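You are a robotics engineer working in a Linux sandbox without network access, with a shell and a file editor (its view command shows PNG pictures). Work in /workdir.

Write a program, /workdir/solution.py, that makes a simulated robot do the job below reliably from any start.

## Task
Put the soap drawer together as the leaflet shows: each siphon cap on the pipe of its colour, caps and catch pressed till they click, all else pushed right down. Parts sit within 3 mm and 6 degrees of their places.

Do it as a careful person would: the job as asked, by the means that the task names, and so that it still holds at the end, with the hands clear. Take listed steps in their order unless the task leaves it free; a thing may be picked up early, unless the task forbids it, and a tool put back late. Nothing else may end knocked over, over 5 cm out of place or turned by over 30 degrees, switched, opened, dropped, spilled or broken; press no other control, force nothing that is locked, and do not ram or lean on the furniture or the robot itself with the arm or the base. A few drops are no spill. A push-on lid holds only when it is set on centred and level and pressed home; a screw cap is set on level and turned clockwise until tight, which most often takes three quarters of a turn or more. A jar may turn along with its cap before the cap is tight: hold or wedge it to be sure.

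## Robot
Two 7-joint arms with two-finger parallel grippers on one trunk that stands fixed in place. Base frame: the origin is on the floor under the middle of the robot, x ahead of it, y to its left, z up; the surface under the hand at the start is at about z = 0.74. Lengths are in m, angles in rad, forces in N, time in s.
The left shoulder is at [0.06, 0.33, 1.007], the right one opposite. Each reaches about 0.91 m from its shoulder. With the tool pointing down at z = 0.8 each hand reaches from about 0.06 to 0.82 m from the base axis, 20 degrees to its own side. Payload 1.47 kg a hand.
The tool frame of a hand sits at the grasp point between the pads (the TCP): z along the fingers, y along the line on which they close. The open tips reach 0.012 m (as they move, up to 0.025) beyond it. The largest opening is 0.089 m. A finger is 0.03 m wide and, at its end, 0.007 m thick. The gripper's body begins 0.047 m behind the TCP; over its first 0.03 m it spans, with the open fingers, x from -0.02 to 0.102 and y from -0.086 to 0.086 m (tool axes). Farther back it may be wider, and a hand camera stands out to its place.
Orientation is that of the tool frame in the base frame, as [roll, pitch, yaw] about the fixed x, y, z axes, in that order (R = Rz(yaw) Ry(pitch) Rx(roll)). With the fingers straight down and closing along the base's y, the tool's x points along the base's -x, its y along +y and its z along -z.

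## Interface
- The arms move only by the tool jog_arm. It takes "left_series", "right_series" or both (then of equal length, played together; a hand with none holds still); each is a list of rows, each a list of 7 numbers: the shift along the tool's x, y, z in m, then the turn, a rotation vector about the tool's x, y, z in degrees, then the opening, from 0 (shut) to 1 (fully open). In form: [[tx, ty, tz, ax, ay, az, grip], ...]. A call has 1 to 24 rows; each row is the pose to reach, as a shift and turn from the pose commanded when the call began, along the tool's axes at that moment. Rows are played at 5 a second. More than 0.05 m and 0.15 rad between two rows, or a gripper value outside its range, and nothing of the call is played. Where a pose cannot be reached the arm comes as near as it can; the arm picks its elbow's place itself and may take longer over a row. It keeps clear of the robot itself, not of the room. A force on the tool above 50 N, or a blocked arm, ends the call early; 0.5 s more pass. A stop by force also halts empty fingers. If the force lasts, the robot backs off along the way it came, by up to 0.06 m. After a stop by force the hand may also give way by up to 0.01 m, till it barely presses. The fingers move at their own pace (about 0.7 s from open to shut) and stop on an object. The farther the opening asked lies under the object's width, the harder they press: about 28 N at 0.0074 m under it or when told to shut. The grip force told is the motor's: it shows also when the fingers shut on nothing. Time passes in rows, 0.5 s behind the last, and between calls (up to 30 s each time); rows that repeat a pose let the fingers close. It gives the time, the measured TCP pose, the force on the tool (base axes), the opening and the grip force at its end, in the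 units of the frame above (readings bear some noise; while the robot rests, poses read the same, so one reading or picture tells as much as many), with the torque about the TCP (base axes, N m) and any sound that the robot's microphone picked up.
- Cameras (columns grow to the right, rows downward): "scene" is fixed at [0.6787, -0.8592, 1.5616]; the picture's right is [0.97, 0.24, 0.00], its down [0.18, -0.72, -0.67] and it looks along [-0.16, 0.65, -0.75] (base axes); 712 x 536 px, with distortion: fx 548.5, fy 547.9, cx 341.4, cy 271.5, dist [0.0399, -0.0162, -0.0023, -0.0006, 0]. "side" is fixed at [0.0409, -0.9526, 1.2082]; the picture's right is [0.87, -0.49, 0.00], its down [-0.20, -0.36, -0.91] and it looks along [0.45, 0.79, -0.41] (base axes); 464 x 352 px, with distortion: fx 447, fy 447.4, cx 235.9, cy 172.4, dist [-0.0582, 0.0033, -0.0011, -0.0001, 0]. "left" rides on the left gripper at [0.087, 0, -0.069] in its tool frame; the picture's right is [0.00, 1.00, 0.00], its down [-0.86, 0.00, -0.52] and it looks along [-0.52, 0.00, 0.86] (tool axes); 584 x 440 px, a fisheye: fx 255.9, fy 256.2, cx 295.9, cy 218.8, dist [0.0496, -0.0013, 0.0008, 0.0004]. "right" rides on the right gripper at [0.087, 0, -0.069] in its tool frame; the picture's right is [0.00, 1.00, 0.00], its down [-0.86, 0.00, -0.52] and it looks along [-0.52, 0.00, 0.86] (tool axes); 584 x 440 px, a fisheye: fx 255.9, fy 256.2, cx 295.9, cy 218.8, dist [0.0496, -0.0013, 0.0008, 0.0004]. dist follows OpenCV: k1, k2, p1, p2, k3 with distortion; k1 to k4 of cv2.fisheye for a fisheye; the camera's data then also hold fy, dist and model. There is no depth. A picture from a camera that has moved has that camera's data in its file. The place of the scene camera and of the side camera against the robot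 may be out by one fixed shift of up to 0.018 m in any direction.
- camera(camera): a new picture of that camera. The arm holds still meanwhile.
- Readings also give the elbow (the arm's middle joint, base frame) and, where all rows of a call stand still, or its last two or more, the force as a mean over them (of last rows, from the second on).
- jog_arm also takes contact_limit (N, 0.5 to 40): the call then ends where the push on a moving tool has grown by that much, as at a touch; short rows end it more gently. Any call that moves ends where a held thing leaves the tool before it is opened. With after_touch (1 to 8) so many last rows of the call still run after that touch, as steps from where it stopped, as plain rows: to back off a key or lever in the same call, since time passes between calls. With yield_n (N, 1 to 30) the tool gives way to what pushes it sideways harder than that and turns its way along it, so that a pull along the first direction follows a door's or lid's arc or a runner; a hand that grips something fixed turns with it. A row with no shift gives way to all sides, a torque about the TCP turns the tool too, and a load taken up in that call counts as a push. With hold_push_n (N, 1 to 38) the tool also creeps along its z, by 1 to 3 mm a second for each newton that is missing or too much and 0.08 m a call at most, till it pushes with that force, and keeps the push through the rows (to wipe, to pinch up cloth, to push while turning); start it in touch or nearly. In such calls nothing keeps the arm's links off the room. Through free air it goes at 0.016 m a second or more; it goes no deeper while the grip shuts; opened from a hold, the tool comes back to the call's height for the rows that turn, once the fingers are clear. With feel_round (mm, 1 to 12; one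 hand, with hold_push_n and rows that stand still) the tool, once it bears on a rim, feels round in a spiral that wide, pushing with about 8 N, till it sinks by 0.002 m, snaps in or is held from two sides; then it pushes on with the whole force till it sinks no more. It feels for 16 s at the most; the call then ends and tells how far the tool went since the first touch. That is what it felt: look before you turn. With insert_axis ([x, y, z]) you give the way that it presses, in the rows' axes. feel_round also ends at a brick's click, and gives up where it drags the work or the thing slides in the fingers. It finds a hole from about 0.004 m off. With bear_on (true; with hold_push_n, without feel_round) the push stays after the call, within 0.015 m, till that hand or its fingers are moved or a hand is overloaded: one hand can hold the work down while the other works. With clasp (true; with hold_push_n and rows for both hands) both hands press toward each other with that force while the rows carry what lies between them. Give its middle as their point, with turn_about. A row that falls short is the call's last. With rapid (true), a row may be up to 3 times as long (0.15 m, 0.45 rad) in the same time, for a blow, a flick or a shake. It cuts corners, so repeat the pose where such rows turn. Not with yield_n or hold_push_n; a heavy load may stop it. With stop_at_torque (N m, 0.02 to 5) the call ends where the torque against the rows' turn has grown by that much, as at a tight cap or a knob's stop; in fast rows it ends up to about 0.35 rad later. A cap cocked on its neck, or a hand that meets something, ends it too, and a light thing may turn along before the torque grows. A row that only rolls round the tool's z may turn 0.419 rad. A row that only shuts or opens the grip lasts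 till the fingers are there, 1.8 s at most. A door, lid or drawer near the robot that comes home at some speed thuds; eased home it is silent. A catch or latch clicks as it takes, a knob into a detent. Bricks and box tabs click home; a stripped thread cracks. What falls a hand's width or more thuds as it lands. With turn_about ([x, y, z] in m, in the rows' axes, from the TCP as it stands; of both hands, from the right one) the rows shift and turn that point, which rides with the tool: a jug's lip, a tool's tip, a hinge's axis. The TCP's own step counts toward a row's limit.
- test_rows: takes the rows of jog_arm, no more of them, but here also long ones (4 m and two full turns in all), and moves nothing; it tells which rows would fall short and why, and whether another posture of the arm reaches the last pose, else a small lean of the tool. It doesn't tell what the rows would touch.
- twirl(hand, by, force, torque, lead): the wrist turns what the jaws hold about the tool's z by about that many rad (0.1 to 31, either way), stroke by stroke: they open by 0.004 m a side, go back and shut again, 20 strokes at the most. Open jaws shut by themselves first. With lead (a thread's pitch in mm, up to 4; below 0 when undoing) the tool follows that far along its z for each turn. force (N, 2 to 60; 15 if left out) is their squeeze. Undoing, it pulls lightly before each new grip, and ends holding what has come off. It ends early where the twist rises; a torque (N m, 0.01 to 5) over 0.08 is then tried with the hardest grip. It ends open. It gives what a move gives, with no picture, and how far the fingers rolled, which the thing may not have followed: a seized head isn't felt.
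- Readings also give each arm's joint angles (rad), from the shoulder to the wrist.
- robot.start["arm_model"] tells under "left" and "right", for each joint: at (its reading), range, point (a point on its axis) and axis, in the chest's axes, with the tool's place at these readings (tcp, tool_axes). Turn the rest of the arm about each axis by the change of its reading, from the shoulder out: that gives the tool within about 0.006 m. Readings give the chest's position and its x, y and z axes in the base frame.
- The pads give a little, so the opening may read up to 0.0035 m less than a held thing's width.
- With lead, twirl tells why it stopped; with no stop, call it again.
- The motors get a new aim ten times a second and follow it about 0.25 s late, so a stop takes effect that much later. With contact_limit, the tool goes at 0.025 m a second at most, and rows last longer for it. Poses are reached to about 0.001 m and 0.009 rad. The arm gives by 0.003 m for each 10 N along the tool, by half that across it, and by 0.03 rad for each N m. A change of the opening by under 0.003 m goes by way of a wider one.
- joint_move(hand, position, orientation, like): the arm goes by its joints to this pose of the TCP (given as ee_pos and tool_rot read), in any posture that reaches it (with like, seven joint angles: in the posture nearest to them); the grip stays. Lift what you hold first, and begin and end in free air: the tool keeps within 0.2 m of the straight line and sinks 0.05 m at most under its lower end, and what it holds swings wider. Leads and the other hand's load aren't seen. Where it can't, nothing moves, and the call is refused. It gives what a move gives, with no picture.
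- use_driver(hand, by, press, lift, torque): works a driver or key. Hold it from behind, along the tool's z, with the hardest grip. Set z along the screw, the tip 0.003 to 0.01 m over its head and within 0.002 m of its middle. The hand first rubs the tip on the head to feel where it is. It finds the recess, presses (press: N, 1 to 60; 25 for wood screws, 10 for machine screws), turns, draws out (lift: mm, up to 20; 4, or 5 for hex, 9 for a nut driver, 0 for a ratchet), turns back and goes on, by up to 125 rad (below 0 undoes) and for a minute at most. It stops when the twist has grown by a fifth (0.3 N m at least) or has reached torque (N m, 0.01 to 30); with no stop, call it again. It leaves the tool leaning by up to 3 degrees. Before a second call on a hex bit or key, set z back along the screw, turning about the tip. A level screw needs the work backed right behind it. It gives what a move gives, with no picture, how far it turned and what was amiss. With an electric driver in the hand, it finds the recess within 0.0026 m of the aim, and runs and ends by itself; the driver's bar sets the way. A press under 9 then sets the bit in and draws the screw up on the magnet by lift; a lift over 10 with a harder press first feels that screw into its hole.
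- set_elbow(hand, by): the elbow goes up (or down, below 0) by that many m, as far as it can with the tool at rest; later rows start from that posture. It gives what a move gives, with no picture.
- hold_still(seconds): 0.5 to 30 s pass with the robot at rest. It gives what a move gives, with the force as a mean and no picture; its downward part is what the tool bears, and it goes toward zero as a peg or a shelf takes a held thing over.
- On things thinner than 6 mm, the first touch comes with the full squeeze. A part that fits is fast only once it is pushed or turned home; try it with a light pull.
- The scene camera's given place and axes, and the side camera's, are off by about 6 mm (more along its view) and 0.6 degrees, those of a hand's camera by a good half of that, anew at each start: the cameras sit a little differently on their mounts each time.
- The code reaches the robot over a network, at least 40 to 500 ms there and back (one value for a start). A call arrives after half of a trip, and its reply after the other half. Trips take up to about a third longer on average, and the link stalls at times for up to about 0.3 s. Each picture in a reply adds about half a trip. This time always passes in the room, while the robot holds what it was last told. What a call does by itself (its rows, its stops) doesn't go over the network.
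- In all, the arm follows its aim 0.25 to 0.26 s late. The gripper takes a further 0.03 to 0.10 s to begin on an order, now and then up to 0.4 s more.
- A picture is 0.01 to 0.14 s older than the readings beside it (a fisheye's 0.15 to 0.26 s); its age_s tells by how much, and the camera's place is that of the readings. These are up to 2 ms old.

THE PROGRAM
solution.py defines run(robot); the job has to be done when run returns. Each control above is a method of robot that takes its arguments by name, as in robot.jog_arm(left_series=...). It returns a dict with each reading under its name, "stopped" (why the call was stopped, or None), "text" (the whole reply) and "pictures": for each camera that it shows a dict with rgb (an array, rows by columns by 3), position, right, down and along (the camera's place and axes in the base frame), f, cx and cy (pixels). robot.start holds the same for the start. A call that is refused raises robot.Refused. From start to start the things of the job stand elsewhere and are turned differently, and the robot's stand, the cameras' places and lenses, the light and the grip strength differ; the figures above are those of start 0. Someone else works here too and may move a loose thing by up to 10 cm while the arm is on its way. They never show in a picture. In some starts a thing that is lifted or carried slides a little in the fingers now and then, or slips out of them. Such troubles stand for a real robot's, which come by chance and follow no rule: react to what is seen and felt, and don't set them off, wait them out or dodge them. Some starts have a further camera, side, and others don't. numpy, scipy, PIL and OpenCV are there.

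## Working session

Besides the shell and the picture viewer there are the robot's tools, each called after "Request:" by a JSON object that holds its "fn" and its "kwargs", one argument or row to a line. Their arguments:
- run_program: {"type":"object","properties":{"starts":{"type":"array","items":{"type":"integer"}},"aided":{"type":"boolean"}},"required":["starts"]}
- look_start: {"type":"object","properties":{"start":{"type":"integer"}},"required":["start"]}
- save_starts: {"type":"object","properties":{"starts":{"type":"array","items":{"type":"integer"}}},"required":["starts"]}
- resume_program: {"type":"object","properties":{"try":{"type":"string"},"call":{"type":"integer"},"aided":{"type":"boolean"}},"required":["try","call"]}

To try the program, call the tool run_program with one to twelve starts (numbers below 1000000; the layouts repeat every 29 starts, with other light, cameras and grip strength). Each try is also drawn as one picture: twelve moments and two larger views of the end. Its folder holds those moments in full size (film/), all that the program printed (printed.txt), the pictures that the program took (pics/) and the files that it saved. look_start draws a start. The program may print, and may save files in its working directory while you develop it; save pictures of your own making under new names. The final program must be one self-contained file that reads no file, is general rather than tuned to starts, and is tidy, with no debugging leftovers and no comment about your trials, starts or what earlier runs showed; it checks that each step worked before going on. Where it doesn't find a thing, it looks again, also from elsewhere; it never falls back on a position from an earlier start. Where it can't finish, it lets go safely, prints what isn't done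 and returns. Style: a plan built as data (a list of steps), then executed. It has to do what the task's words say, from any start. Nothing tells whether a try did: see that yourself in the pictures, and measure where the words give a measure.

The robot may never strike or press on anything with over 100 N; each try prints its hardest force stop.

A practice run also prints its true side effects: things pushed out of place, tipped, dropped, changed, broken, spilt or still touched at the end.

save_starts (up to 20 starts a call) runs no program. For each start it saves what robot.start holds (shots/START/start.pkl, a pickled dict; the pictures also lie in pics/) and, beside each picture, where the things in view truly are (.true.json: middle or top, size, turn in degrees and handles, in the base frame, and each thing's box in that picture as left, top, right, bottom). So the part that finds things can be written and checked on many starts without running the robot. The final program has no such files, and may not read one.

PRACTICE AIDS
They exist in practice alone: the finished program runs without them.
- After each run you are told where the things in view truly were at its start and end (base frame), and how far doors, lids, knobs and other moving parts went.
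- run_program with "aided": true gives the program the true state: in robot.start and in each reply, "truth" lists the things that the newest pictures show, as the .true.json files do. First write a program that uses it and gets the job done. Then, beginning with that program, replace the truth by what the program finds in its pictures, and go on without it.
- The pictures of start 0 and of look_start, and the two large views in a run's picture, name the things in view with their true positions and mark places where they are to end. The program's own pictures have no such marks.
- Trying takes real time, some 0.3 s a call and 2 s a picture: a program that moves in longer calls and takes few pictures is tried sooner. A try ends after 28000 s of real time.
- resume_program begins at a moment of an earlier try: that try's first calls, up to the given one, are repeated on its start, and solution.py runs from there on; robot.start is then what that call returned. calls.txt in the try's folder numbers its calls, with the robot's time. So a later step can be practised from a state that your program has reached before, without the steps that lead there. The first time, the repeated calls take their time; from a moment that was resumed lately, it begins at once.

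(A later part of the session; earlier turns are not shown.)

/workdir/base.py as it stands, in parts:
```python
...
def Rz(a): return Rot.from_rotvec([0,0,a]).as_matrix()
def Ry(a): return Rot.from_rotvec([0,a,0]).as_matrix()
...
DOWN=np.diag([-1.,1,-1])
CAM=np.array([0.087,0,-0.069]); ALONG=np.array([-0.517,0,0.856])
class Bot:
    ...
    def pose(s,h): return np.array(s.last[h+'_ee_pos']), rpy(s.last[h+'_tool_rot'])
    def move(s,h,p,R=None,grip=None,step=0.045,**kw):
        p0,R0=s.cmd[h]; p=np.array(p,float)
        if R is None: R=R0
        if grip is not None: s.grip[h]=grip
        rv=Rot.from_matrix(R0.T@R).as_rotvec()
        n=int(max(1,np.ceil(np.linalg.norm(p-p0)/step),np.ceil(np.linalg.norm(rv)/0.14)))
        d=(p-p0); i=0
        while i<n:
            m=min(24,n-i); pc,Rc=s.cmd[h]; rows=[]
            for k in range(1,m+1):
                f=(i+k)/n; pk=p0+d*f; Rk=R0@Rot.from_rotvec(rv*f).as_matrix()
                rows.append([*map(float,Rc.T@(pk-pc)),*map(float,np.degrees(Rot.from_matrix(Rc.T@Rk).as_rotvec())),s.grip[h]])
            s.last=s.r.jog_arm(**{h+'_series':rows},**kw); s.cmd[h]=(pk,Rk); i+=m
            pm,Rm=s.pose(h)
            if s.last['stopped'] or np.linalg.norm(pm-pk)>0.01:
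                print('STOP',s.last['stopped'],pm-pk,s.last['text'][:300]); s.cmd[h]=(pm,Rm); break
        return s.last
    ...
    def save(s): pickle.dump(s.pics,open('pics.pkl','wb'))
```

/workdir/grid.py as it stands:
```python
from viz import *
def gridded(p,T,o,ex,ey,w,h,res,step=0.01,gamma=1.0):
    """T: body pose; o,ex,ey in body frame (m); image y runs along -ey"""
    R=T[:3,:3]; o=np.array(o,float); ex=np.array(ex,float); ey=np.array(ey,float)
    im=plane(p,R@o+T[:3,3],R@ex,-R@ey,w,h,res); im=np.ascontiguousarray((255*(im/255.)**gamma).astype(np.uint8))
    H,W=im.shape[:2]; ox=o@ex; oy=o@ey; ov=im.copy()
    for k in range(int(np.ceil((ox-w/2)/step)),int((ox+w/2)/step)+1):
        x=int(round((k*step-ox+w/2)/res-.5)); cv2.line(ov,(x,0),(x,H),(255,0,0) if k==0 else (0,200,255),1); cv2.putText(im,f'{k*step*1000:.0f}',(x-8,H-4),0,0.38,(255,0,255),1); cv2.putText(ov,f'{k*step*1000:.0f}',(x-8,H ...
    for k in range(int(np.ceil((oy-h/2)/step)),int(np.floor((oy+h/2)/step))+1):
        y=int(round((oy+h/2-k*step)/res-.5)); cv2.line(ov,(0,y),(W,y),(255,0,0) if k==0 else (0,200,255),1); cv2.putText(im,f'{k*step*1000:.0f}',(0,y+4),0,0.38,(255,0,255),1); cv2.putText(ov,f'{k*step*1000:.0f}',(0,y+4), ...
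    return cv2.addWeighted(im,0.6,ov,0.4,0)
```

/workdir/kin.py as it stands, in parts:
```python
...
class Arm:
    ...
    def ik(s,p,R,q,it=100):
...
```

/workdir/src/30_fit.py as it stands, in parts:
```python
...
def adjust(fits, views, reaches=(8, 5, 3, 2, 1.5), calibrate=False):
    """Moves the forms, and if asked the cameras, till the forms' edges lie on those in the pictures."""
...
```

View /workdir/v/a.png

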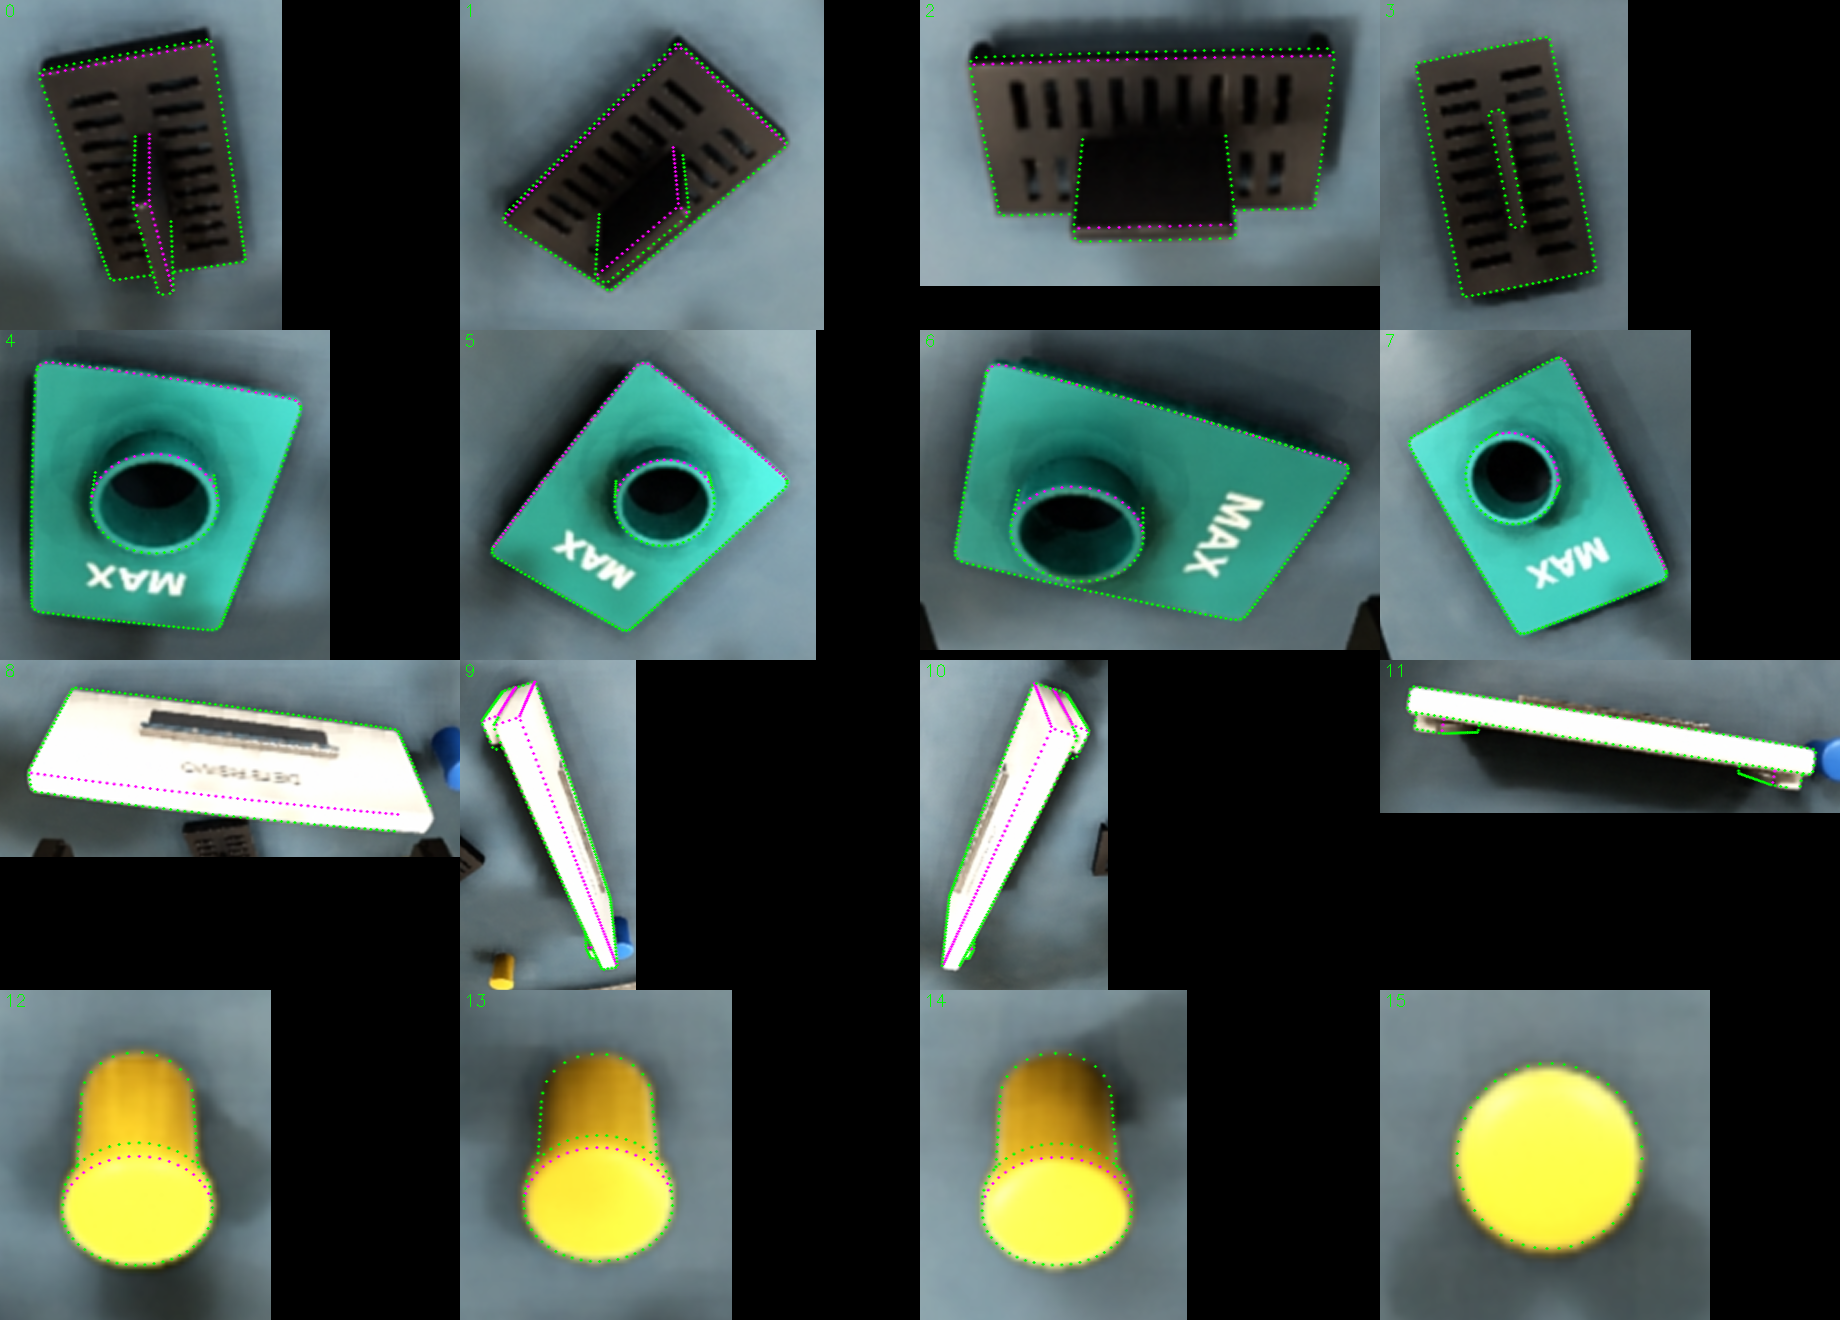

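```bash
cd /workdir
cat > exp.py <<'E'
LOG=open('log.txt','w')
def log(*a): print(*a,file=LOG,flush=True)
def tip(w): return 0.025-0.055+np.sqrt(0.055**2-(w/2-0.009)**2)
def jm(b,h,p,R):
    b.last=b.r.joint_move(hand=h,position=list(map(float,p)),orientation=Rot.from_matrix(R).as_euler('xyz').tolist()); b.cmd[h]=(np.array(p,float),R)
def rd(b,h,s): L=b.last; log(s,L['time'],L[h+'_ee_pos'],L[h+'_tool_rot'],L[h+'_force'],L[h+'_moment'],L[h+'_opening'],L[h+'_grip_force'],L['stopped'],{k:v for k,v in L.items() if not k.startswith(('left_','right_','chest','truth','pic','text','time','stopped'))})
def still(b,h,n=3): b.last=b.r.jog_arm(**{h+'_series':[[0,0,0,0,0,0,b.grip[h]]]*n})
def snap(b,c,tag):
    p=b.snap(c); p['tag']=tag; p['read']={k:v for k,v in b.last.items() if k not in('pictures','truth')}; b.save()
def best(b,h,p,Rs):
    a=Arm(b.r.start,h); out=[]
    for R in Rs:
        for q7 in (-2,0,2):
            q=np.array(b.last[h+'_joint angles']); q[6]=q7; q,e=a.ik(np.array(p),R,q)
            out.append((e*1000+abs(q[6]),len(out),R))
    return min(out)[2]
def calib(b,h,c):
    for yaw,pt,d in ((0.5,-0.3,0.25),(2.0,-0.1,0.22),(3.5,-0.5,0.22)):
        R=Rz(yaw if h=='left' else -yaw)@Ry(-pt)@DOWN
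        try: jm(b,h,np.array(c)-R@ALONG*d-R@CAM,R)
        except b.r.Refused as e: log('ref',e); continue
        still(b,h); snap(b,h,'cal')
def show(b,h,t,ang,w,depth,off=0):
    c=np.array(t['centre']); yaw=np.radians(t['yaw']); top=t['foot_top_z'][1]
    c=c+Rz(yaw)@np.array(off)
    R=best(b,h,[c[0],c[1],0.85],[Rz(yaw+ang+k*np.pi)@DOWN for k in (0,1)])
    jm(b,h,[c[0],c[1],0.95],R); g=(w+0.016)/0.089
    z=top-depth+tip(w); b.move(h,[c[0],c[1],z+0.05],grip=g); still(b,h); snap(b,h,t['name']+' pre')
    b.move(h,[c[0],c[1],z],contact_limit=8); rd(b,h,t['name']+' down')
    b.move(h,[c[0],c[1],z],grip=0); rd(b,h,'shut'); still(b,h); rd(b,h,'shut')
    b.move(h,[c[0],c[1],0.95]); still(b,h); rd(b,h,'up'); snap(b,h,t['name']+' own')
    o='left' if h=='right' else 'right'; s=1 if h=='left' else -1
    for k in range(4):
        Rk=Rz(k*np.pi/2+0.5*s)@DOWN; jm(b,h,[0.5,0.0 if t['size'][0]+t['size'][1]<0.2 else s*0.04,1.025],Rk); still(b,h); snap(b,o,t['name']+' side')
    jm(b,h,[c[0],c[1],0.95],R); b.move(h,[c[0],c[1],z+0.02]); b.move(h,[c[0],c[1],z],contact_limit=5); rd(b,h,'back'); b.move(h,b.cmd[h][0],grip=g); still(b,h); b.move(h,[c[0],c[1],0.95])
def run(robot):
    b=Bot(robot); T={t['name'].split()[-1] if 'long' not in t['name'] else 'long':t for t in robot.start['truth']}
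    sh=T['shell']; c=np.array(sh['centre']); k=round(c[0]*100),sh['yaw']; log(k)
    b.move('right',[0.35,-0.45,1.05]); 
    if k in ((59,-16),(54,-89)):
        calib(b,'left',c); jm(b,'left',[0.4,0.4,1.05],DOWN); calib(b,'right',c); jm(b,'right',[0.4,-0.4,1.05],DOWN)
        h,o,s=('left','right',1) if k[1]==-16 else ('right','left',-1)
        R=Rz(s*1.1)@Ry(-1.2)@DOWN; jm(b,o,np.array([0.5,0,0.99])-R@ALONG*0.19-R@CAM,R)
        if h=='left':
            show(b,h,T['long'],np.pi/2,0.003,0.018,[0,-0.025,0]); show(b,h,T['divider'],0,0.003,0.018,[0,0,0]); show(b,h,T['catch'],np.pi/2,0.028,0.011,[0,0,0])
        else:
            show(b,h,T['cap'],0,0.024,0.014,[0,0,0]);show(b,h,T['cup'],np.pi/2,0.046,0.014,[0,0,0]);show(b,h,T['sieve'],0,0.004,0.016,[0,0,0]);show(b,h,T['cover'],0,0.036,0.011,[0,-0.018,0]);show(b,h,T['panel'],0,0.012,0.013,[0,0,0])
    elif k==(58,-90):
        h='left'; jm(b,h,[0.6,0.42,0.9],Rz(1.5)@DOWN); rd(b,h,'jm'); still(b,h,2); rd(b,h,'still')
        for tg in ([0.62,0.40,0.82],[0.55,0.45,0.86],[0.6,0.42,0.80]):
            b.move(h,tg); rd(b,h,f'to {tg}'); still(b,h,1); rd(b,h,'still'); still(b,h,1); rd(b,h,'still')
        p=np.array(tg)
        for d in ([.0003,0,0],[.0003,0,0],[.0003,0,0],[-.0003,0,0],[-.0003,0,0],[-.001,0,0],[0,.0005,0],[0,.0005,0],[0,-.0005,0],[0,-.002,0]):
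            p=p+d; b.move(h,p); rd(b,h,f'small {p}')
        for a in (0.004,0.008,0.004,0): b.move(h,p,Rz(1.5+a)@DOWN); rd(b,h,f'yaw {a}')
        for g in (1,0.7,0.4,0.03):
            b.move(h,[0.6,0.42,0.775],grip=g); still(b,h,4); b.move(h,[0.6,0.42,0.745],contact_limit=4,step=0.002); rd(b,h,f'touch {g}'); still(b,h); rd(b,h,'  then'); b.cmd[h]=b.pose(h)
        b.move(h,b.cmd[h][0]-[0,0,0.002]); rd(b,h,'2mm more'); b.cmd[h]=b.pose(h)
        b.move(h,[0.6,0.42,0.95]); yaw=np.radians(sh['yaw']); w=c+Rz(yaw)@[-0.0765,-0.008-0.02,0]
        R=best(b,h,[w[0],w[1],0.85],[Rz(yaw+np.pi/2+k*np.pi)@DOWN for k in (0,1)]); jm(b,h,[w[0],w[1],0.95],R)
        b.move(h,[w[0],w[1],0.85],grip=0.25); b.move(h,[w[0],w[1],0.80],contact_limit=8); b.move(h,[w[0],w[1],0.80],grip=0); still(b,h); rd(b,h,'wall')
        for d in (0.002,0.005,0.02,0.045,0.07):
            b.move(h,[w[0]+d,w[1],0.80],contact_limit=20); rd(b,h,f'drag {d}')
        b.move(h,b.cmd[h][0]+[0,0,0.02]); still(b,h); rd(b,h,'lift'); snap(b,'scene','lift'); b.move(h,b.cmd[h][0]-[0,0,0.02],contact_limit=10)
        b.move(h,b.cmd[h][0],grip=0.25); still(b,h); b.move(h,[w[0],w[1],0.95])
    else:
        h='left'; calib(b,h,c); r=np.array(T['rack']['centre']); Rs=Rz(np.radians(sh['yaw']))
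        for tg,yaw,pt,d in ((r,0.5,-0.4,0.25),(r,2,0,0.2),(r,0,0.2,0.2),(c+Rs@[0.041,0.105,0.014],3.14,-0.3,0.15),(c+Rs@[0.041,0.105,0.014],-2.2,0.15,0.17),(c+Rs@[0.041,0.105,0.014],-1.57,0.3,0.19),(c+Rs@[-0.08,0,0],-1.57,0.3,0.22),(c+Rs@[0,-0.11,0],-1.2,0.3,0.22),(c+Rs@[0.041,0.052,0],0,-0.54,0.17),(c+Rs@[0.041,0.052,0],0,0,0.18),(T['long']['centre'],0,-0.5,0.17),(T['long']['centre'],1.5,0,0.17)):
            R=Rz(yaw)@Ry(-pt)@DOWN; p=np.array(tg)-R@ALONG*d-R@CAM
            try: jm(b,h,p+[0,0,0.1],R); b.move(h,p); still(b,h); snap(b,h,'close'); b.move(h,p+[0,0,0.1])
            except robot.Refused as e: log('ref',e)
E
sed -i "s/print('STOP',s.last\['stopped'\],pm-pk,s.last\['text'\]\[:300\])/log('STOP',s.last['stopped'],pm-pk)/" base.py
cat base.py kin.py exp.py > solution.py
```

```text
(no output)
```

Request:
{"fn": "run_program", "kwargs": {
  "starts": [24,6,8,13],
  "aided": true
}}

```text
start 24: the program ran to its end; ended at 159 s after 106 calls; force stops 1, the hardest at 62 N; side effects: none; picture: runs/006_start24/film.png
truly, at the start (base frame, m): soap drawer shell middle [0.587, 0.018, 0.766], turned -16.0 degrees; long grey divider middle [0.546, 0.207, 0.772], turned -89.0 degrees; short orange divider middle [0.459, 0.296, 0.772], turned -89.0 degrees; green liquid gate middle [0.539, 0.297, 0.77], turned -89.0 degrees; purple gel cup middle [0.637, -0.167, 0.758], turned -79.0 degrees; black powder sieve middle [0.627, -0.31, 0.76], turned 144.0 degrees; teal softener cover middle [0.427, -0.288, 0.754], turned -3.0 degrees; white front panel middle [0.425, -0.18, 0.774], turned -172.0 degrees; blue siphon cap middle [0.431, 0.0, 0.756], turned -133.0 degrees; yellow siphon cap middle [0.347, -0.063, 0.756], turned 99.0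 degrees; red release catch middle [0.609, 0.406, 0.754], turned 51.0 degrees; grey draining rack middle [0.545, 0.262, 0.752], turned -89.0 degrees
truly, at the end (base frame, m): soap drawer shell middle [0.587, 0.018, 0.766], turned -16.0 degrees; long grey divider middle [0.559, 0.207, 0.772], turned -89.0 degrees; short orange divider middle [0.46, 0.297, 0.772], turned -89.0 degrees; green liquid gate middle [0.54, 0.297, 0.77], turned -89.0 degrees; purple gel cup middle [0.637, -0.167, 0.758], turned -79.0 degrees; black powder sieve middle [0.627, -0.31, 0.76], turned 144.0 degrees; teal softener cover middle [0.427, -0.288, 0.754], turned -3.0 degrees; white front panel middle [0.425, -0.18, 0.774], turned -172.0 degrees; blue siphon cap middle [0.431, 0.0, 0.756], turned -133.0 degrees; yellow siphon cap middle [0.347, -0.063, 0.756], turned 99.0 degrees; red release catch middle [0.609, 0.404, 0.754], turned 51.0 degrees; grey draining rack middle [0.546, 0.263, 0.752], turned -89.0 degrees; scouring cream bottle middle [0.95, 0.45, 0.85], turned -105.0 degrees; descaler bottle middle [0.96, 0.55, 0.86], turned -78.0 degrees; soap drawer leaflet middle [0.871, -0.068, 0.873], turned -88.0 degrees

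start 6: the program ran to its end; ended at 229 s after 162 calls; force stops 0; side effects: none; picture: runs/006_start6/film.png
truly, at the start (base frame, m): soap drawer shell middle [0.54, 0.046, 0.766], turned -89.0 degrees; long grey divider middle [0.684, 0.295, 0.747], turned 83.0 degrees; short orange divider middle [0.4, 0.34, 0.772], turned -101.0 degrees; green liquid gate middle [0.479, 0.325, 0.77], turned -101.0 degrees; purple gel cup middle [0.521, -0.187, 0.758], turned -11.0 degrees; black powder sieve middle [0.64, -0.246, 0.76], turned -36.0 degrees; teal softener cover middle [0.484, -0.296, 0.754], turned 0.0 degrees; white front panel middle [0.329, -0.054, 0.774], turned -93.0 degrees; blue siphon cap middle [0.488, -0.079, 0.756], turned 7.0 degrees; yellow siphon cap middle [0.381, -0.074, 0.756], turned 166.0 degrees; red release catch middle [0.528, 0.238, 0.762], turned -168.0 degrees; grey draining rack middle [0.477, 0.289, 0.752], turned -101.0 degrees; soap drawer leaflet middle [0.848, 0.122, 0.873], turned -89.0 degrees
truly, at the end (base frame, m): soap drawer shell middle [0.54, 0.046, 0.766], turned -89.0 degrees; long grey divider middle [0.684, 0.295, 0.747], turned 83.0 degrees; short orange divider middle [0.4, 0.34, 0.772], turned -101.0 degrees; green liquid gate middle [0.479, 0.325, 0.77], turned -101.0 degrees; purple gel cup middle [0.521, -0.187, 0.758], turned -11.0 degrees; black powder sieve middle [0.641, -0.246, 0.76], turned -36.0 degrees; teal softener cover middle [0.483, -0.297, 0.754], turned 0.0 degrees; white front panel middle [0.331, -0.056, 0.774], turned -93.0 degrees; blue siphon cap middle [0.488, -0.079, 0.756], turned 7.0 degrees; yellow siphon cap middle [0.381, -0.075, 0.756], turned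 165.0 degrees; red release catch middle [0.528, 0.238, 0.762], turned -168.0 degrees; grey draining rack middle [0.477, 0.289, 0.752], turned -101.0 degrees; soap drawer leaflet middle [0.848, 0.122, 0.873], turned -89.0 degrees

start 8: the program ran to its end; ended at 85 s after 61 calls; force stops 0; side effects: none; picture: runs/006_start8/film.png
truly, at the start (base frame, m): soap drawer shell middle [0.583, 0.0, 0.766], turned -90.0 degrees; long grey divider middle [0.41, 0.271, 0.747], turned -78.0 degrees; short orange divider middle [0.512, 0.246, 0.772], turned -95.0 degrees; green liquid gate middle [0.592, 0.24, 0.77], turned -95.0 degrees; purple gel cup middle [0.598, -0.204, 0.758], turned 29.0 degrees; black powder sieve middle [0.787, -0.359, 0.76], turned -19.0 degrees; teal softener cover middle [0.534, -0.356, 0.754], turned 3.0 degrees; white front panel middle [0.396, -0.261, 0.774], turned -86.0 degrees; blue siphon cap middle [0.431, -0.105, 0.756], turned -100.0 degrees; yellow siphon cap middle [0.452, -0.166, 0.756], turned -38.0 degrees; red release catch middle [0.742, 0.047, 0.754], turned -144.0 degrees; grey draining rack middle [0.594, 0.205, 0.752], turned -95.0 degrees
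truly, at the end (base frame, m): soap drawer shell middle [0.6, -0.058, 0.766], turned -96.0 degrees; long grey divider middle [0.41, 0.271, 0.747], turned -78.0 degrees; short orange divider middle [0.512, 0.246, 0.772], turned -95.0 degrees; green liquid gate middle [0.592, 0.24, 0.77], turned -95.0 degrees; purple gel cup middle [0.598, -0.204, 0.758], turned 29.0 degrees; black powder sieve middle [0.787, -0.359, 0.76], turned -19.0 degrees; teal softener cover middle [0.534, -0.356, 0.754], turned 3.0 degrees; white front panel middle [0.396, -0.261, 0.774], turned -86.0 degrees; blue siphon cap middle [0.431, -0.105, 0.756], turned -100.0 degrees; yellow siphon cap middle [0.452, -0.166, 0.756], turned -38.0 degrees; red release catch middle [0.742, 0.047, 0.754], turned -144.0 degrees; grey draining rack middle [0.594, 0.205, 0.752], turned -95.0 degrees; soap drawer leaflet middle [0.93, 0.066, 0.873], turned -99.0 degrees

start 13: the program ran to its end; ended at 97 s after 58 calls; force stops 0; side effects: none; picture: runs/006_start13/film.png
truly, at the start (base frame, m): soap drawer shell middle [0.537, -0.041, 0.766], turned -90.0 degrees; long grey divider middle [0.733, 0.292, 0.754], turned -129.0 degrees; short orange divider middle [0.555, 0.294, 0.772], turned -110.0 degrees; green liquid gate middle [0.631, 0.267, 0.77], turned -110.0 degrees; purple gel cup middle [0.733, -0.139, 0.758], turned -153.0 degrees; black powder sieve middle [0.703, -0.268, 0.76], turned 5.0 degrees; teal softener cover middle [0.566, -0.346, 0.754], turned 64.0 degrees; white front panel middle [0.427, -0.434, 0.774], turned 72.0 degrees; blue siphon cap middle [0.565, -0.231, 0.756], turned 46.0 degrees; yellow siphon cap middle [0.513, -0.187, 0.756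], turned 4.0 degrees; red release catch middle [0.699, -0.026, 0.754], turned 64.0 degrees; grey draining rack middle [0.624, 0.233, 0.752], turned -110.0 degrees
truly, at the end (base frame, m): soap drawer shell middle [0.537, -0.041, 0.766], turned -90.0 degrees; long grey divider middle [0.733, 0.292, 0.754], turned -129.0 degrees; short orange divider middle [0.555, 0.294, 0.772], turned -110.0 degrees; green liquid gate middle [0.631, 0.267, 0.77], turned -110.0 degrees; purple gel cup middle [0.733, -0.139, 0.758], turned -153.0 degrees; black powder sieve middle [0.703, -0.268, 0.76], turned 5.0 degrees; teal softener cover middle [0.566, -0.346, 0.754], turned 64.0 degrees; white front panel middle [0.427, -0.434, 0.774], turned 72.0 degrees; blue siphon cap middle [0.565, -0.231, 0.756], turned 46.0 degrees; yellow siphon cap middle [0.513, -0.187, 0.756], turned 4.0 degrees; red release catch middle [0.699, -0.026, 0.754], turned 64.0 degrees; grey draining rack middle [0.624, 0.233, 0.752], turned -110.0 degrees; scouring cream bottle middle [1.0, 0.35, 0.85], turned -105.0 degrees; descaler bottle middle [1.01, 0.45, 0.86], turned -78.0 degrees; soap drawer leaflet middle [0.914, -0.056, 0.873], turned -96.0 degrees
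```

```bash
cd /workdir; cut -c1-210 runs/006_start8/log.txt | sed 's/, /,/g'; grep -n -i "stop\|force" runs/006_start24/log.txt | cut -c1-250; grep -h "shut\|^up" runs/006_start{24,6}/log.txt | awk '{print $1,$(NF-3),$(NF-2)}' | tr '\n' ';'; grep -c . runs/006_start13/log.txt
```

```text
(58,-90.0)
jm 4.2 [0.6005,0.4192,0.901] [3.138,0.0,-1.639] [0.2,-0.1,-0.3] [0.0,0.02,0.03] 0.0889 0.0 None {}
still 6.1 [0.6002,0.4202,0.9002] [3.138,0.0,-1.639] [-0.2,1.1,0.1] [-0.04,-0.01,-0.02] 0.0889 0.1 None {"left joints allow a turn about the tool's z of": [1.222,-5.411]}
to [0.62,0.4,0.82] 7.3 [0.6207,0.4009,0.82] [3.136,0.0,-1.639] [0.0,0.7,0.1] [0.03,0.0,0.01] 0.0889 0.0 None {"left joints allow a turn about the tool's z of": [1.92,-5.411]}
still 8.2 [0.6209,0.4008,0.8205] [3.138,0.0,-1.639] [-0.4,0.3,0.2] [-0.03,-0.02,-0.01] 0.0889 0.1 None {"left joints allow a turn about the tool's z of": [1.92,-5.411]}
still 9.2 [0.6209,0.4008,0.8205] [3.138,0.0,-1.639] [-0.2,0.0,0.3] [0.0,-0.03,0.01] 0.0889 0.1 None {"left joints allow a turn about the tool's z of": [1.92,-5.411]}
to [0.55,0.45,0.86] 10.6 [0.5502,0.4509,0.861] [3.141,0.002,-1.641] [0.3,-0.4,0.1] [-0.02,0.02,0.06] 0.0889 0.1 None {"left joints allow a turn about the tool's z of": [1.047,-5.585]}
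still 11.5 [0.5497,0.4506,0.8604] [3.14,0.0,-1.641] [0.2,0.1,-0.2] [0.02,0.04,-0.01] 0.0889 0.1 None {"left joints allow a turn about the tool's z of": [1.047,-5.585]}
still 12.4 [0.5497,0.4506,0.8604] [3.14,0.0,-1.641] [-0.6,0.3,-0.2] [0.01,0.02,0.0] 0.0889 0.0 None {"left joints allow a turn about the tool's z of": [1.047,-5.585]}
to [0.6,0.42,0.8] 14.3 [0.5994,0.4207,0.8008] [3.14,0.0,-1.641] [-0.8,-0.3,-0.7] [0.0,0.0,0.03] 0.0889 0.0 None {"left joints allow a turn about the tool's z of": [1.92,-5.585]}
still 15.9 [0.5996,0.4205,0.7994] [3.14,0.0,-1.641] [0.7,0.0,0.4] [0.01,0.02,0.0] 0.0889 0.0 None {"left joints allow a turn about the tool's z of": [1.92,-5.585]}
still 16.9 [0.5996,0.4205,0.7996] [3.14,0.0,-1.641] [0.7,0.3,-0.4] [0.0,-0.02,-0.04] 0.0889 0.1 None {"left joints allow a turn about the tool's z of": [1.92,-5.585]}
small [0.6003 0.42   0.8   ] 17.8 [0.5994,0.4195,0.7993] [3.14,0.0,-1.641] [0.4,-0.5,0.6] [-0.03,0.03,-0.02] 0.0889 0.0 None {"left joints allow a turn about the tool's z of": [1.92,-5.585]}
small [0.6006 0.42   0.8   ] 18.7 [0.6004,0.4196,0.7995] [3.14,0.0,-1.641] [0.3,-0.2,0.2] [0.0,0.01,0.0] 0.0889 0.0 None {"left joints allow a turn about the tool's z of": [1.92,-5.585]}
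small [0.6009 0.42   0.8   ] 19.6 [0.6004,0.4196,0.7996] [3.14,0.0,-1.641] [0.5,-0.5,0.7] [-0.01,0.0,0.03] 0.0889 0.1 None {"left joints allow a turn about the tool's z of": [1.92,-5.585]}
small [0.6006 0.42   0.8   ] 20.5 [0.6004,0.4196,0.7995] [3.14,0.0,-1.641] [-1.0,0.0,-0.2] [-0.01,-0.03,0.01] 0.0889 0.2 None {"left joints allow a turn about the tool's z of": [1.92,-5.585]}
small [0.6003 0.42   0.8   ] 21.4 [0.6004,0.4196,0.7995] [3.14,0.0,-1.641] [0.4,0.1,-0.2] [-0.01,-0.01,-0.04] 0.0889 0.1 None {"left joints allow a turn about the tool's z of": [1.92,-5.585]}
small [0.5993 0.42   0.8   ] 22.3 [0.5988,0.4195,0.7994] [3.14,0.0,-1.641] [-0.4,-0.5,0.5] [-0.01,-0.06,0.03] 0.0889 0.1 None {"left joints allow a turn about the tool's z of": [1.92,-5.585]}
small [0.5993 0.4205 0.8   ] 23.2 [0.5986,0.4204,0.7994] [3.14,0.0,-1.641] [-0.1,0.6,0.5] [-0.02,-0.05,0.01] 0.0889 0.1 None {"left joints allow a turn about the tool's z of": [1.92,-5.585]}
small [0.5993 0.421  0.8   ] 24.2 [0.5987,0.4203,0.7994] [3.14,0.0,-1.641] [-1.0,-0.8,-0.8] [0.01,0.06,-0.01] 0.0889 0.1 None {"left joints allow a turn about the tool's z of": [1.92,-5.585]}
small [0.5993 0.4205 0.8   ] 25.1 [0.5987,0.4203,0.7994] [3.14,0.0,-1.641] [0.5,-0.1,-0.3] [0.07,0.01,0.01] 0.0889 0.1 None {"left joints allow a turn about the tool's z of": [1.92,-5.585]}
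small [0.5993 0.4185 0.8   ] 26.0 [0.5989,0.418,0.7995] [3.14,0.0,-1.641] [-0.2,0.0,-0.3] [-0.03,0.01,0.01] 0.0889 0.1 None {"left joints allow a turn about the tool's z of": [1.92,-5.585]}
yaw 0.004 26.9 [0.5989,0.4183,0.7995] [3.14,0.0,-1.641] [0.4,0.9,-0.1] [-0.01,0.0,0.01] 0.0889 0.2 None {"left joints allow a turn about the tool's z of": [1.92,-5.585]}
yaw 0.008 27.8 [0.5989,0.4182,0.7995] [3.14,0.0,-1.632] [0.2,0.0,-0.4] [0.01,0.01,0.01] 0.0889 0.1 None {"left joints allow a turn about the tool's z of": [1.92,-5.585]}
yaw 0.004 28.7 [0.5996,0.4183,0.8002] [3.14,0.0,-1.632] [0.0,-0.2,0.3] [-0.02,0.02,0.01] 0.0889 0.1 None {"left joints allow a turn about the tool's z of": [1.92,-5.585]}
yaw 0 29.6 [0.5993,0.4182,0.7999] [3.14,0.0,-1.64] [0.5,-0.9,-0.5] [0.01,0.0,0.0] 0.0889 0.1 None {"left joints allow a turn about the tool's z of": [1.92,-5.585]}
STOP stopped in row 15 (left hand): the force on the tool changed by as much as was asked; the commanded pose now lies on the row's line,as far along as the tool got [0.0003 0.0002 0.0072]
touch 1 35.9 [0.6003,0.4202,0.7522] [-3.142,0.0,-1.64] [0.0,-0.2,0.7] [0.01,-0.01,0.03] 0.0889 0.4 stopped in row 15 (left hand): the force on the tool changed by as much as was asked; the commanded pos
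  then 37.2 [0.6005,0.4194,0.7523] [3.14,0.0,-1.64] [0.0,-0.4,0.3] [-0.01,-0.02,-0.02] 0.0889 0.0 None {"left joints allow a turn about the tool's z of": [1.92,-5.585]}
STOP stopped in row 10 (left hand): the force on the tool changed by as much as was asked; the commanded pose now lies on the row's line,as far along as the tool got [-0.0006  0.0011  0.0156]
touch 0.7 42.9 [0.5994,0.4211,0.7606] [3.14,0.0,-1.64] [-0.7,-0.2,0.8] [0.0,-0.02,-0.01] 0.0619 0.0 stopped in row 10 (left hand): the force on the tool changed by as much as was asked; the commanded po
  then 44.2 [0.5997,0.4198,0.7608] [3.14,0.0,-1.64] [-0.2,-0.4,0.0] [-0.02,0.02,-0.01] 0.0619 0.1 None {"left joints allow a turn about the tool's z of": [1.92,-5.585]}
STOP stopped in row 8 (left hand): the force on the tool changed by as much as was asked; the commanded pose now lies on the row's line,as far along as the tool got [0.0004 0.0011 0.0194]
touch 0.4 49.4 [0.6004,0.4211,0.7644] [3.14,0.0,-1.64] [0.2,-0.3,1.1] [-0.02,0.0,0.01] 0.0359 0.0 stopped in row 8 (left hand): the force on the tool changed by as much as was asked; the commanded pose 
  then 50.7 [0.6004,0.4211,0.7644] [3.14,0.0,-1.64] [0.1,0.6,0.8] [-0.01,-0.01,0.01] 0.0359 0.0 None {"left joints allow a turn about the tool's z of": [1.92,-5.585]}
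STOP stopped in row 7 (left hand): the force on the tool changed by as much as was asked; the commanded pose now lies on the row's line,as far along as the tool got [-0.0004 -0.0004  0.0199]
touch 0.03 55.4 [0.5996,0.4196,0.7649] [3.14,0.0,-1.64] [0.6,-0.6,-0.1] [-0.04,0.0,0.02] 0.002 0.1 stopped in row 7 (left hand): the force on the tool changed by as much as was asked; the commanded pose
  then 56.7 [0.5997,0.4197,0.7649] [3.14,0.0,-1.64] [-0.1,0.4,1.2] [-0.02,0.01,-0.01] 0.002 0.0 None {"left joints allow a turn about the tool's z of": [1.92,-5.585]}
2mm more 57.6 [0.5998,0.4197,0.7648] [-3.142,0.0,-1.64] [-2.2,-0.5,3.2] [0.0,0.04,-0.01] 0.0015 0.1 None {"left joints allow a turn about the tool's z of": [1.92,-5.585]}
wall 69.7 [0.5556,0.0766,0.7995] [-3.14,-0.002,-0.002] [0.2,-0.8,0.4] [-0.01,0.01,-0.04] 0.0 22.7 None {"left joints allow a turn about the tool's z of": [4.189,-3.142]}
drag 0.002 70.6 [0.5575,0.0769,0.7992] [-3.14,-0.002,-0.002] [-1.0,0.2,0.1] [-0.02,0.02,0.0] 0.0 23.0 None {"left joints allow a turn about the tool's z of": [4.189,-3.142]}
drag 0.005 71.5 [0.5602,0.0769,0.7995] [-3.14,0.0,-0.002] [0.0,0.5,0.0] [0.02,0.0,0.0] 0.0 23.1 None {"left joints allow a turn about the tool's z of": [4.189,-3.142]}
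drag 0.02 72.8 [0.576,0.0769,0.7999] [-3.14,0.0,-0.002] [0.3,-0.6,-0.3] [0.0,-0.01,0.02] 0.0 22.7 None {"left joints allow a turn about the tool's z of": [4.014,-3.142]}
drag 0.045 74.5 [0.601,0.0762,0.8] [-3.14,0.0,-0.002] [1.0,-0.1,0.4] [0.05,0.03,-0.03] 0.0 22.5 None {"left joints allow a turn about the tool's z of": [4.014,-3.142]}
drag 0.07 76.2 [0.6254,0.0761,0.8] [-3.14,0.0,-0.002] [-0.2,0.3,0.1] [-0.02,-0.03,0.03] 0.0 22.9 None {"left joints allow a turn about the tool's z of": [3.84,-3.142]}
lift 78.6 [0.6253,0.0767,0.8196] [-3.14,-0.002,-0.002] [0.8,0.2,-0.5] [-0.02,-0.03,-0.03] 0.0 23.2 None {"left joints allow a turn about the tool's z of": [3.84,-3.142]}
6:STOP stopped in row 1 (left hand): the force on the tool changed by as much as was asked; the commanded pose now lies on the row's line, as far along as the tool got [ 0.00189619 -0.00046369  0.01731376]
7:back 75.1 [0.5229, 0.2061, 0.8198] [-3.142, -0.009, 0.021] [-0.1, 0.4, 2.3] [0.05, 0.04, 0.0] 0.0 20.0 stopped in row 1 (left hand): the force on the tool changed by as much as was asked; the commanded pose now lies on the row's line, as far along 
8:short orange divider down 86.3 [0.4611, 0.2954, 0.8029] [3.142, 0.0, -1.553] [-0.1, -0.8, -0.1] [0.01, 0.0, 0.03] 0.0187 0.1 None {"left joints allow a turn about the tool's z of": [2.443, -4.363], 'stops so far': '1, the hardest at 62 N'}
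9:shut 87.5 [0.461, 0.2959, 0.8029] [3.142, -0.002, -1.552] [-0.1, -0.6, 0.6] [-0.01, 0.01, 0.0] 0.0026 24.7 None {"left joints allow a turn about the tool's z of": [2.443, -4.363], 'stops so far': '1, the hardest at 62 N'}
10:shut 88.8 [0.461, 0.2959, 0.8029] [3.142, -0.002, -1.552] [-0.1, -0.1, 0.3] [0.02, 0.0, -0.03] 0.0026 24.5 None {"left joints allow a turn about the tool's z of": [2.443, -4.363], 'stops so far': '1, the hardest at 62 N'}
11:up 91.6 [0.4587, 0.2982, 0.9492] [3.142, -0.002, -1.552] [-0.3, 1.2, -0.5] [0.03, -0.01, 0.0] 0.0026 25.3 None {"left joints allow a turn about the tool's z of": [2.443, -4.363], 'stops so far': '1, the hardest at 62 N'}
12:back 115.8 [0.4595, 0.2971, 0.8037] [-3.14, -0.002, -1.552] [1.3, -0.1, 0.4] [-0.01, -0.02, 0.05] 0.0026 24.7 None {"left joints allow a turn about the tool's z of": [2.443, -4.363], 'stops so far': '1, the hardest at 62 N'}
13:red release catch down 127.1 [0.6087, 0.4064, 0.7805] [3.14, 0.0, -0.682] [-0.1, -0.2, 0.9] [0.02, 0.01, 0.03] 0.0438 0.0 None {"left joints allow a turn about the tool's z of": [2.793, -4.538], 'stops so far': '1, the hardest at 62 N'}
14:shut 128.9 [0.6087, 0.4064, 0.7807] [3.141, 0.0, -0.682] [0.5, 0.2, 0.3] [0.01, 0.0, 0.0] 0.0278 27.8 None {"left joints allow a turn about the tool's z of": [2.793, -4.538], 'stops so far': '1, the hardest at 62 N'}
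15:shut 130.1 [0.6087, 0.4064, 0.7807] [3.141, 0.0, -0.682] [-0.4, -0.2, -0.3] [-0.02, 0.0, 0.01] 0.0278 27.7 None {"left joints allow a turn about the tool's z of": [2.793, -4.538], 'stops so far': '1, the hardest at 62 N'}
16:up 132.8 [0.6104, 0.4047, 0.9504] [3.141, 0.0, -0.682] [-0.2, 0.9, 0.1] [0.02, -0.01, 0.04] 0.0278 28.3 None {"left joints allow a turn about the tool's z of": [2.094, -4.363], 'stops so far': '1, the hardest at 62 N'}
17:back 155.5 [0.6088, 0.4039, 0.7827] [-3.138, 0.002, -0.679] [-0.1, 0.4, -0.2] [-0.01, 0.03, -0.03] 0.0278 27.6 None {"left joints allow a turn about the tool's z of": [2.793, -4.538], 'stops so far': '1, the hardest at 62 N'}
shut z of":;shut z of":;up z of":;shut hardest at;shut hardest at;up hardest at;shut hardest at;shut hardest at;up hardest at;shut z of":;shut z of":;up z of":;shut z of":;shut z of":;up z of":;shut z of":;shut z of":;up z of":;shut z of":;shut z of":;up z of":;shut z of":;shut z of":;up z of":;4
```

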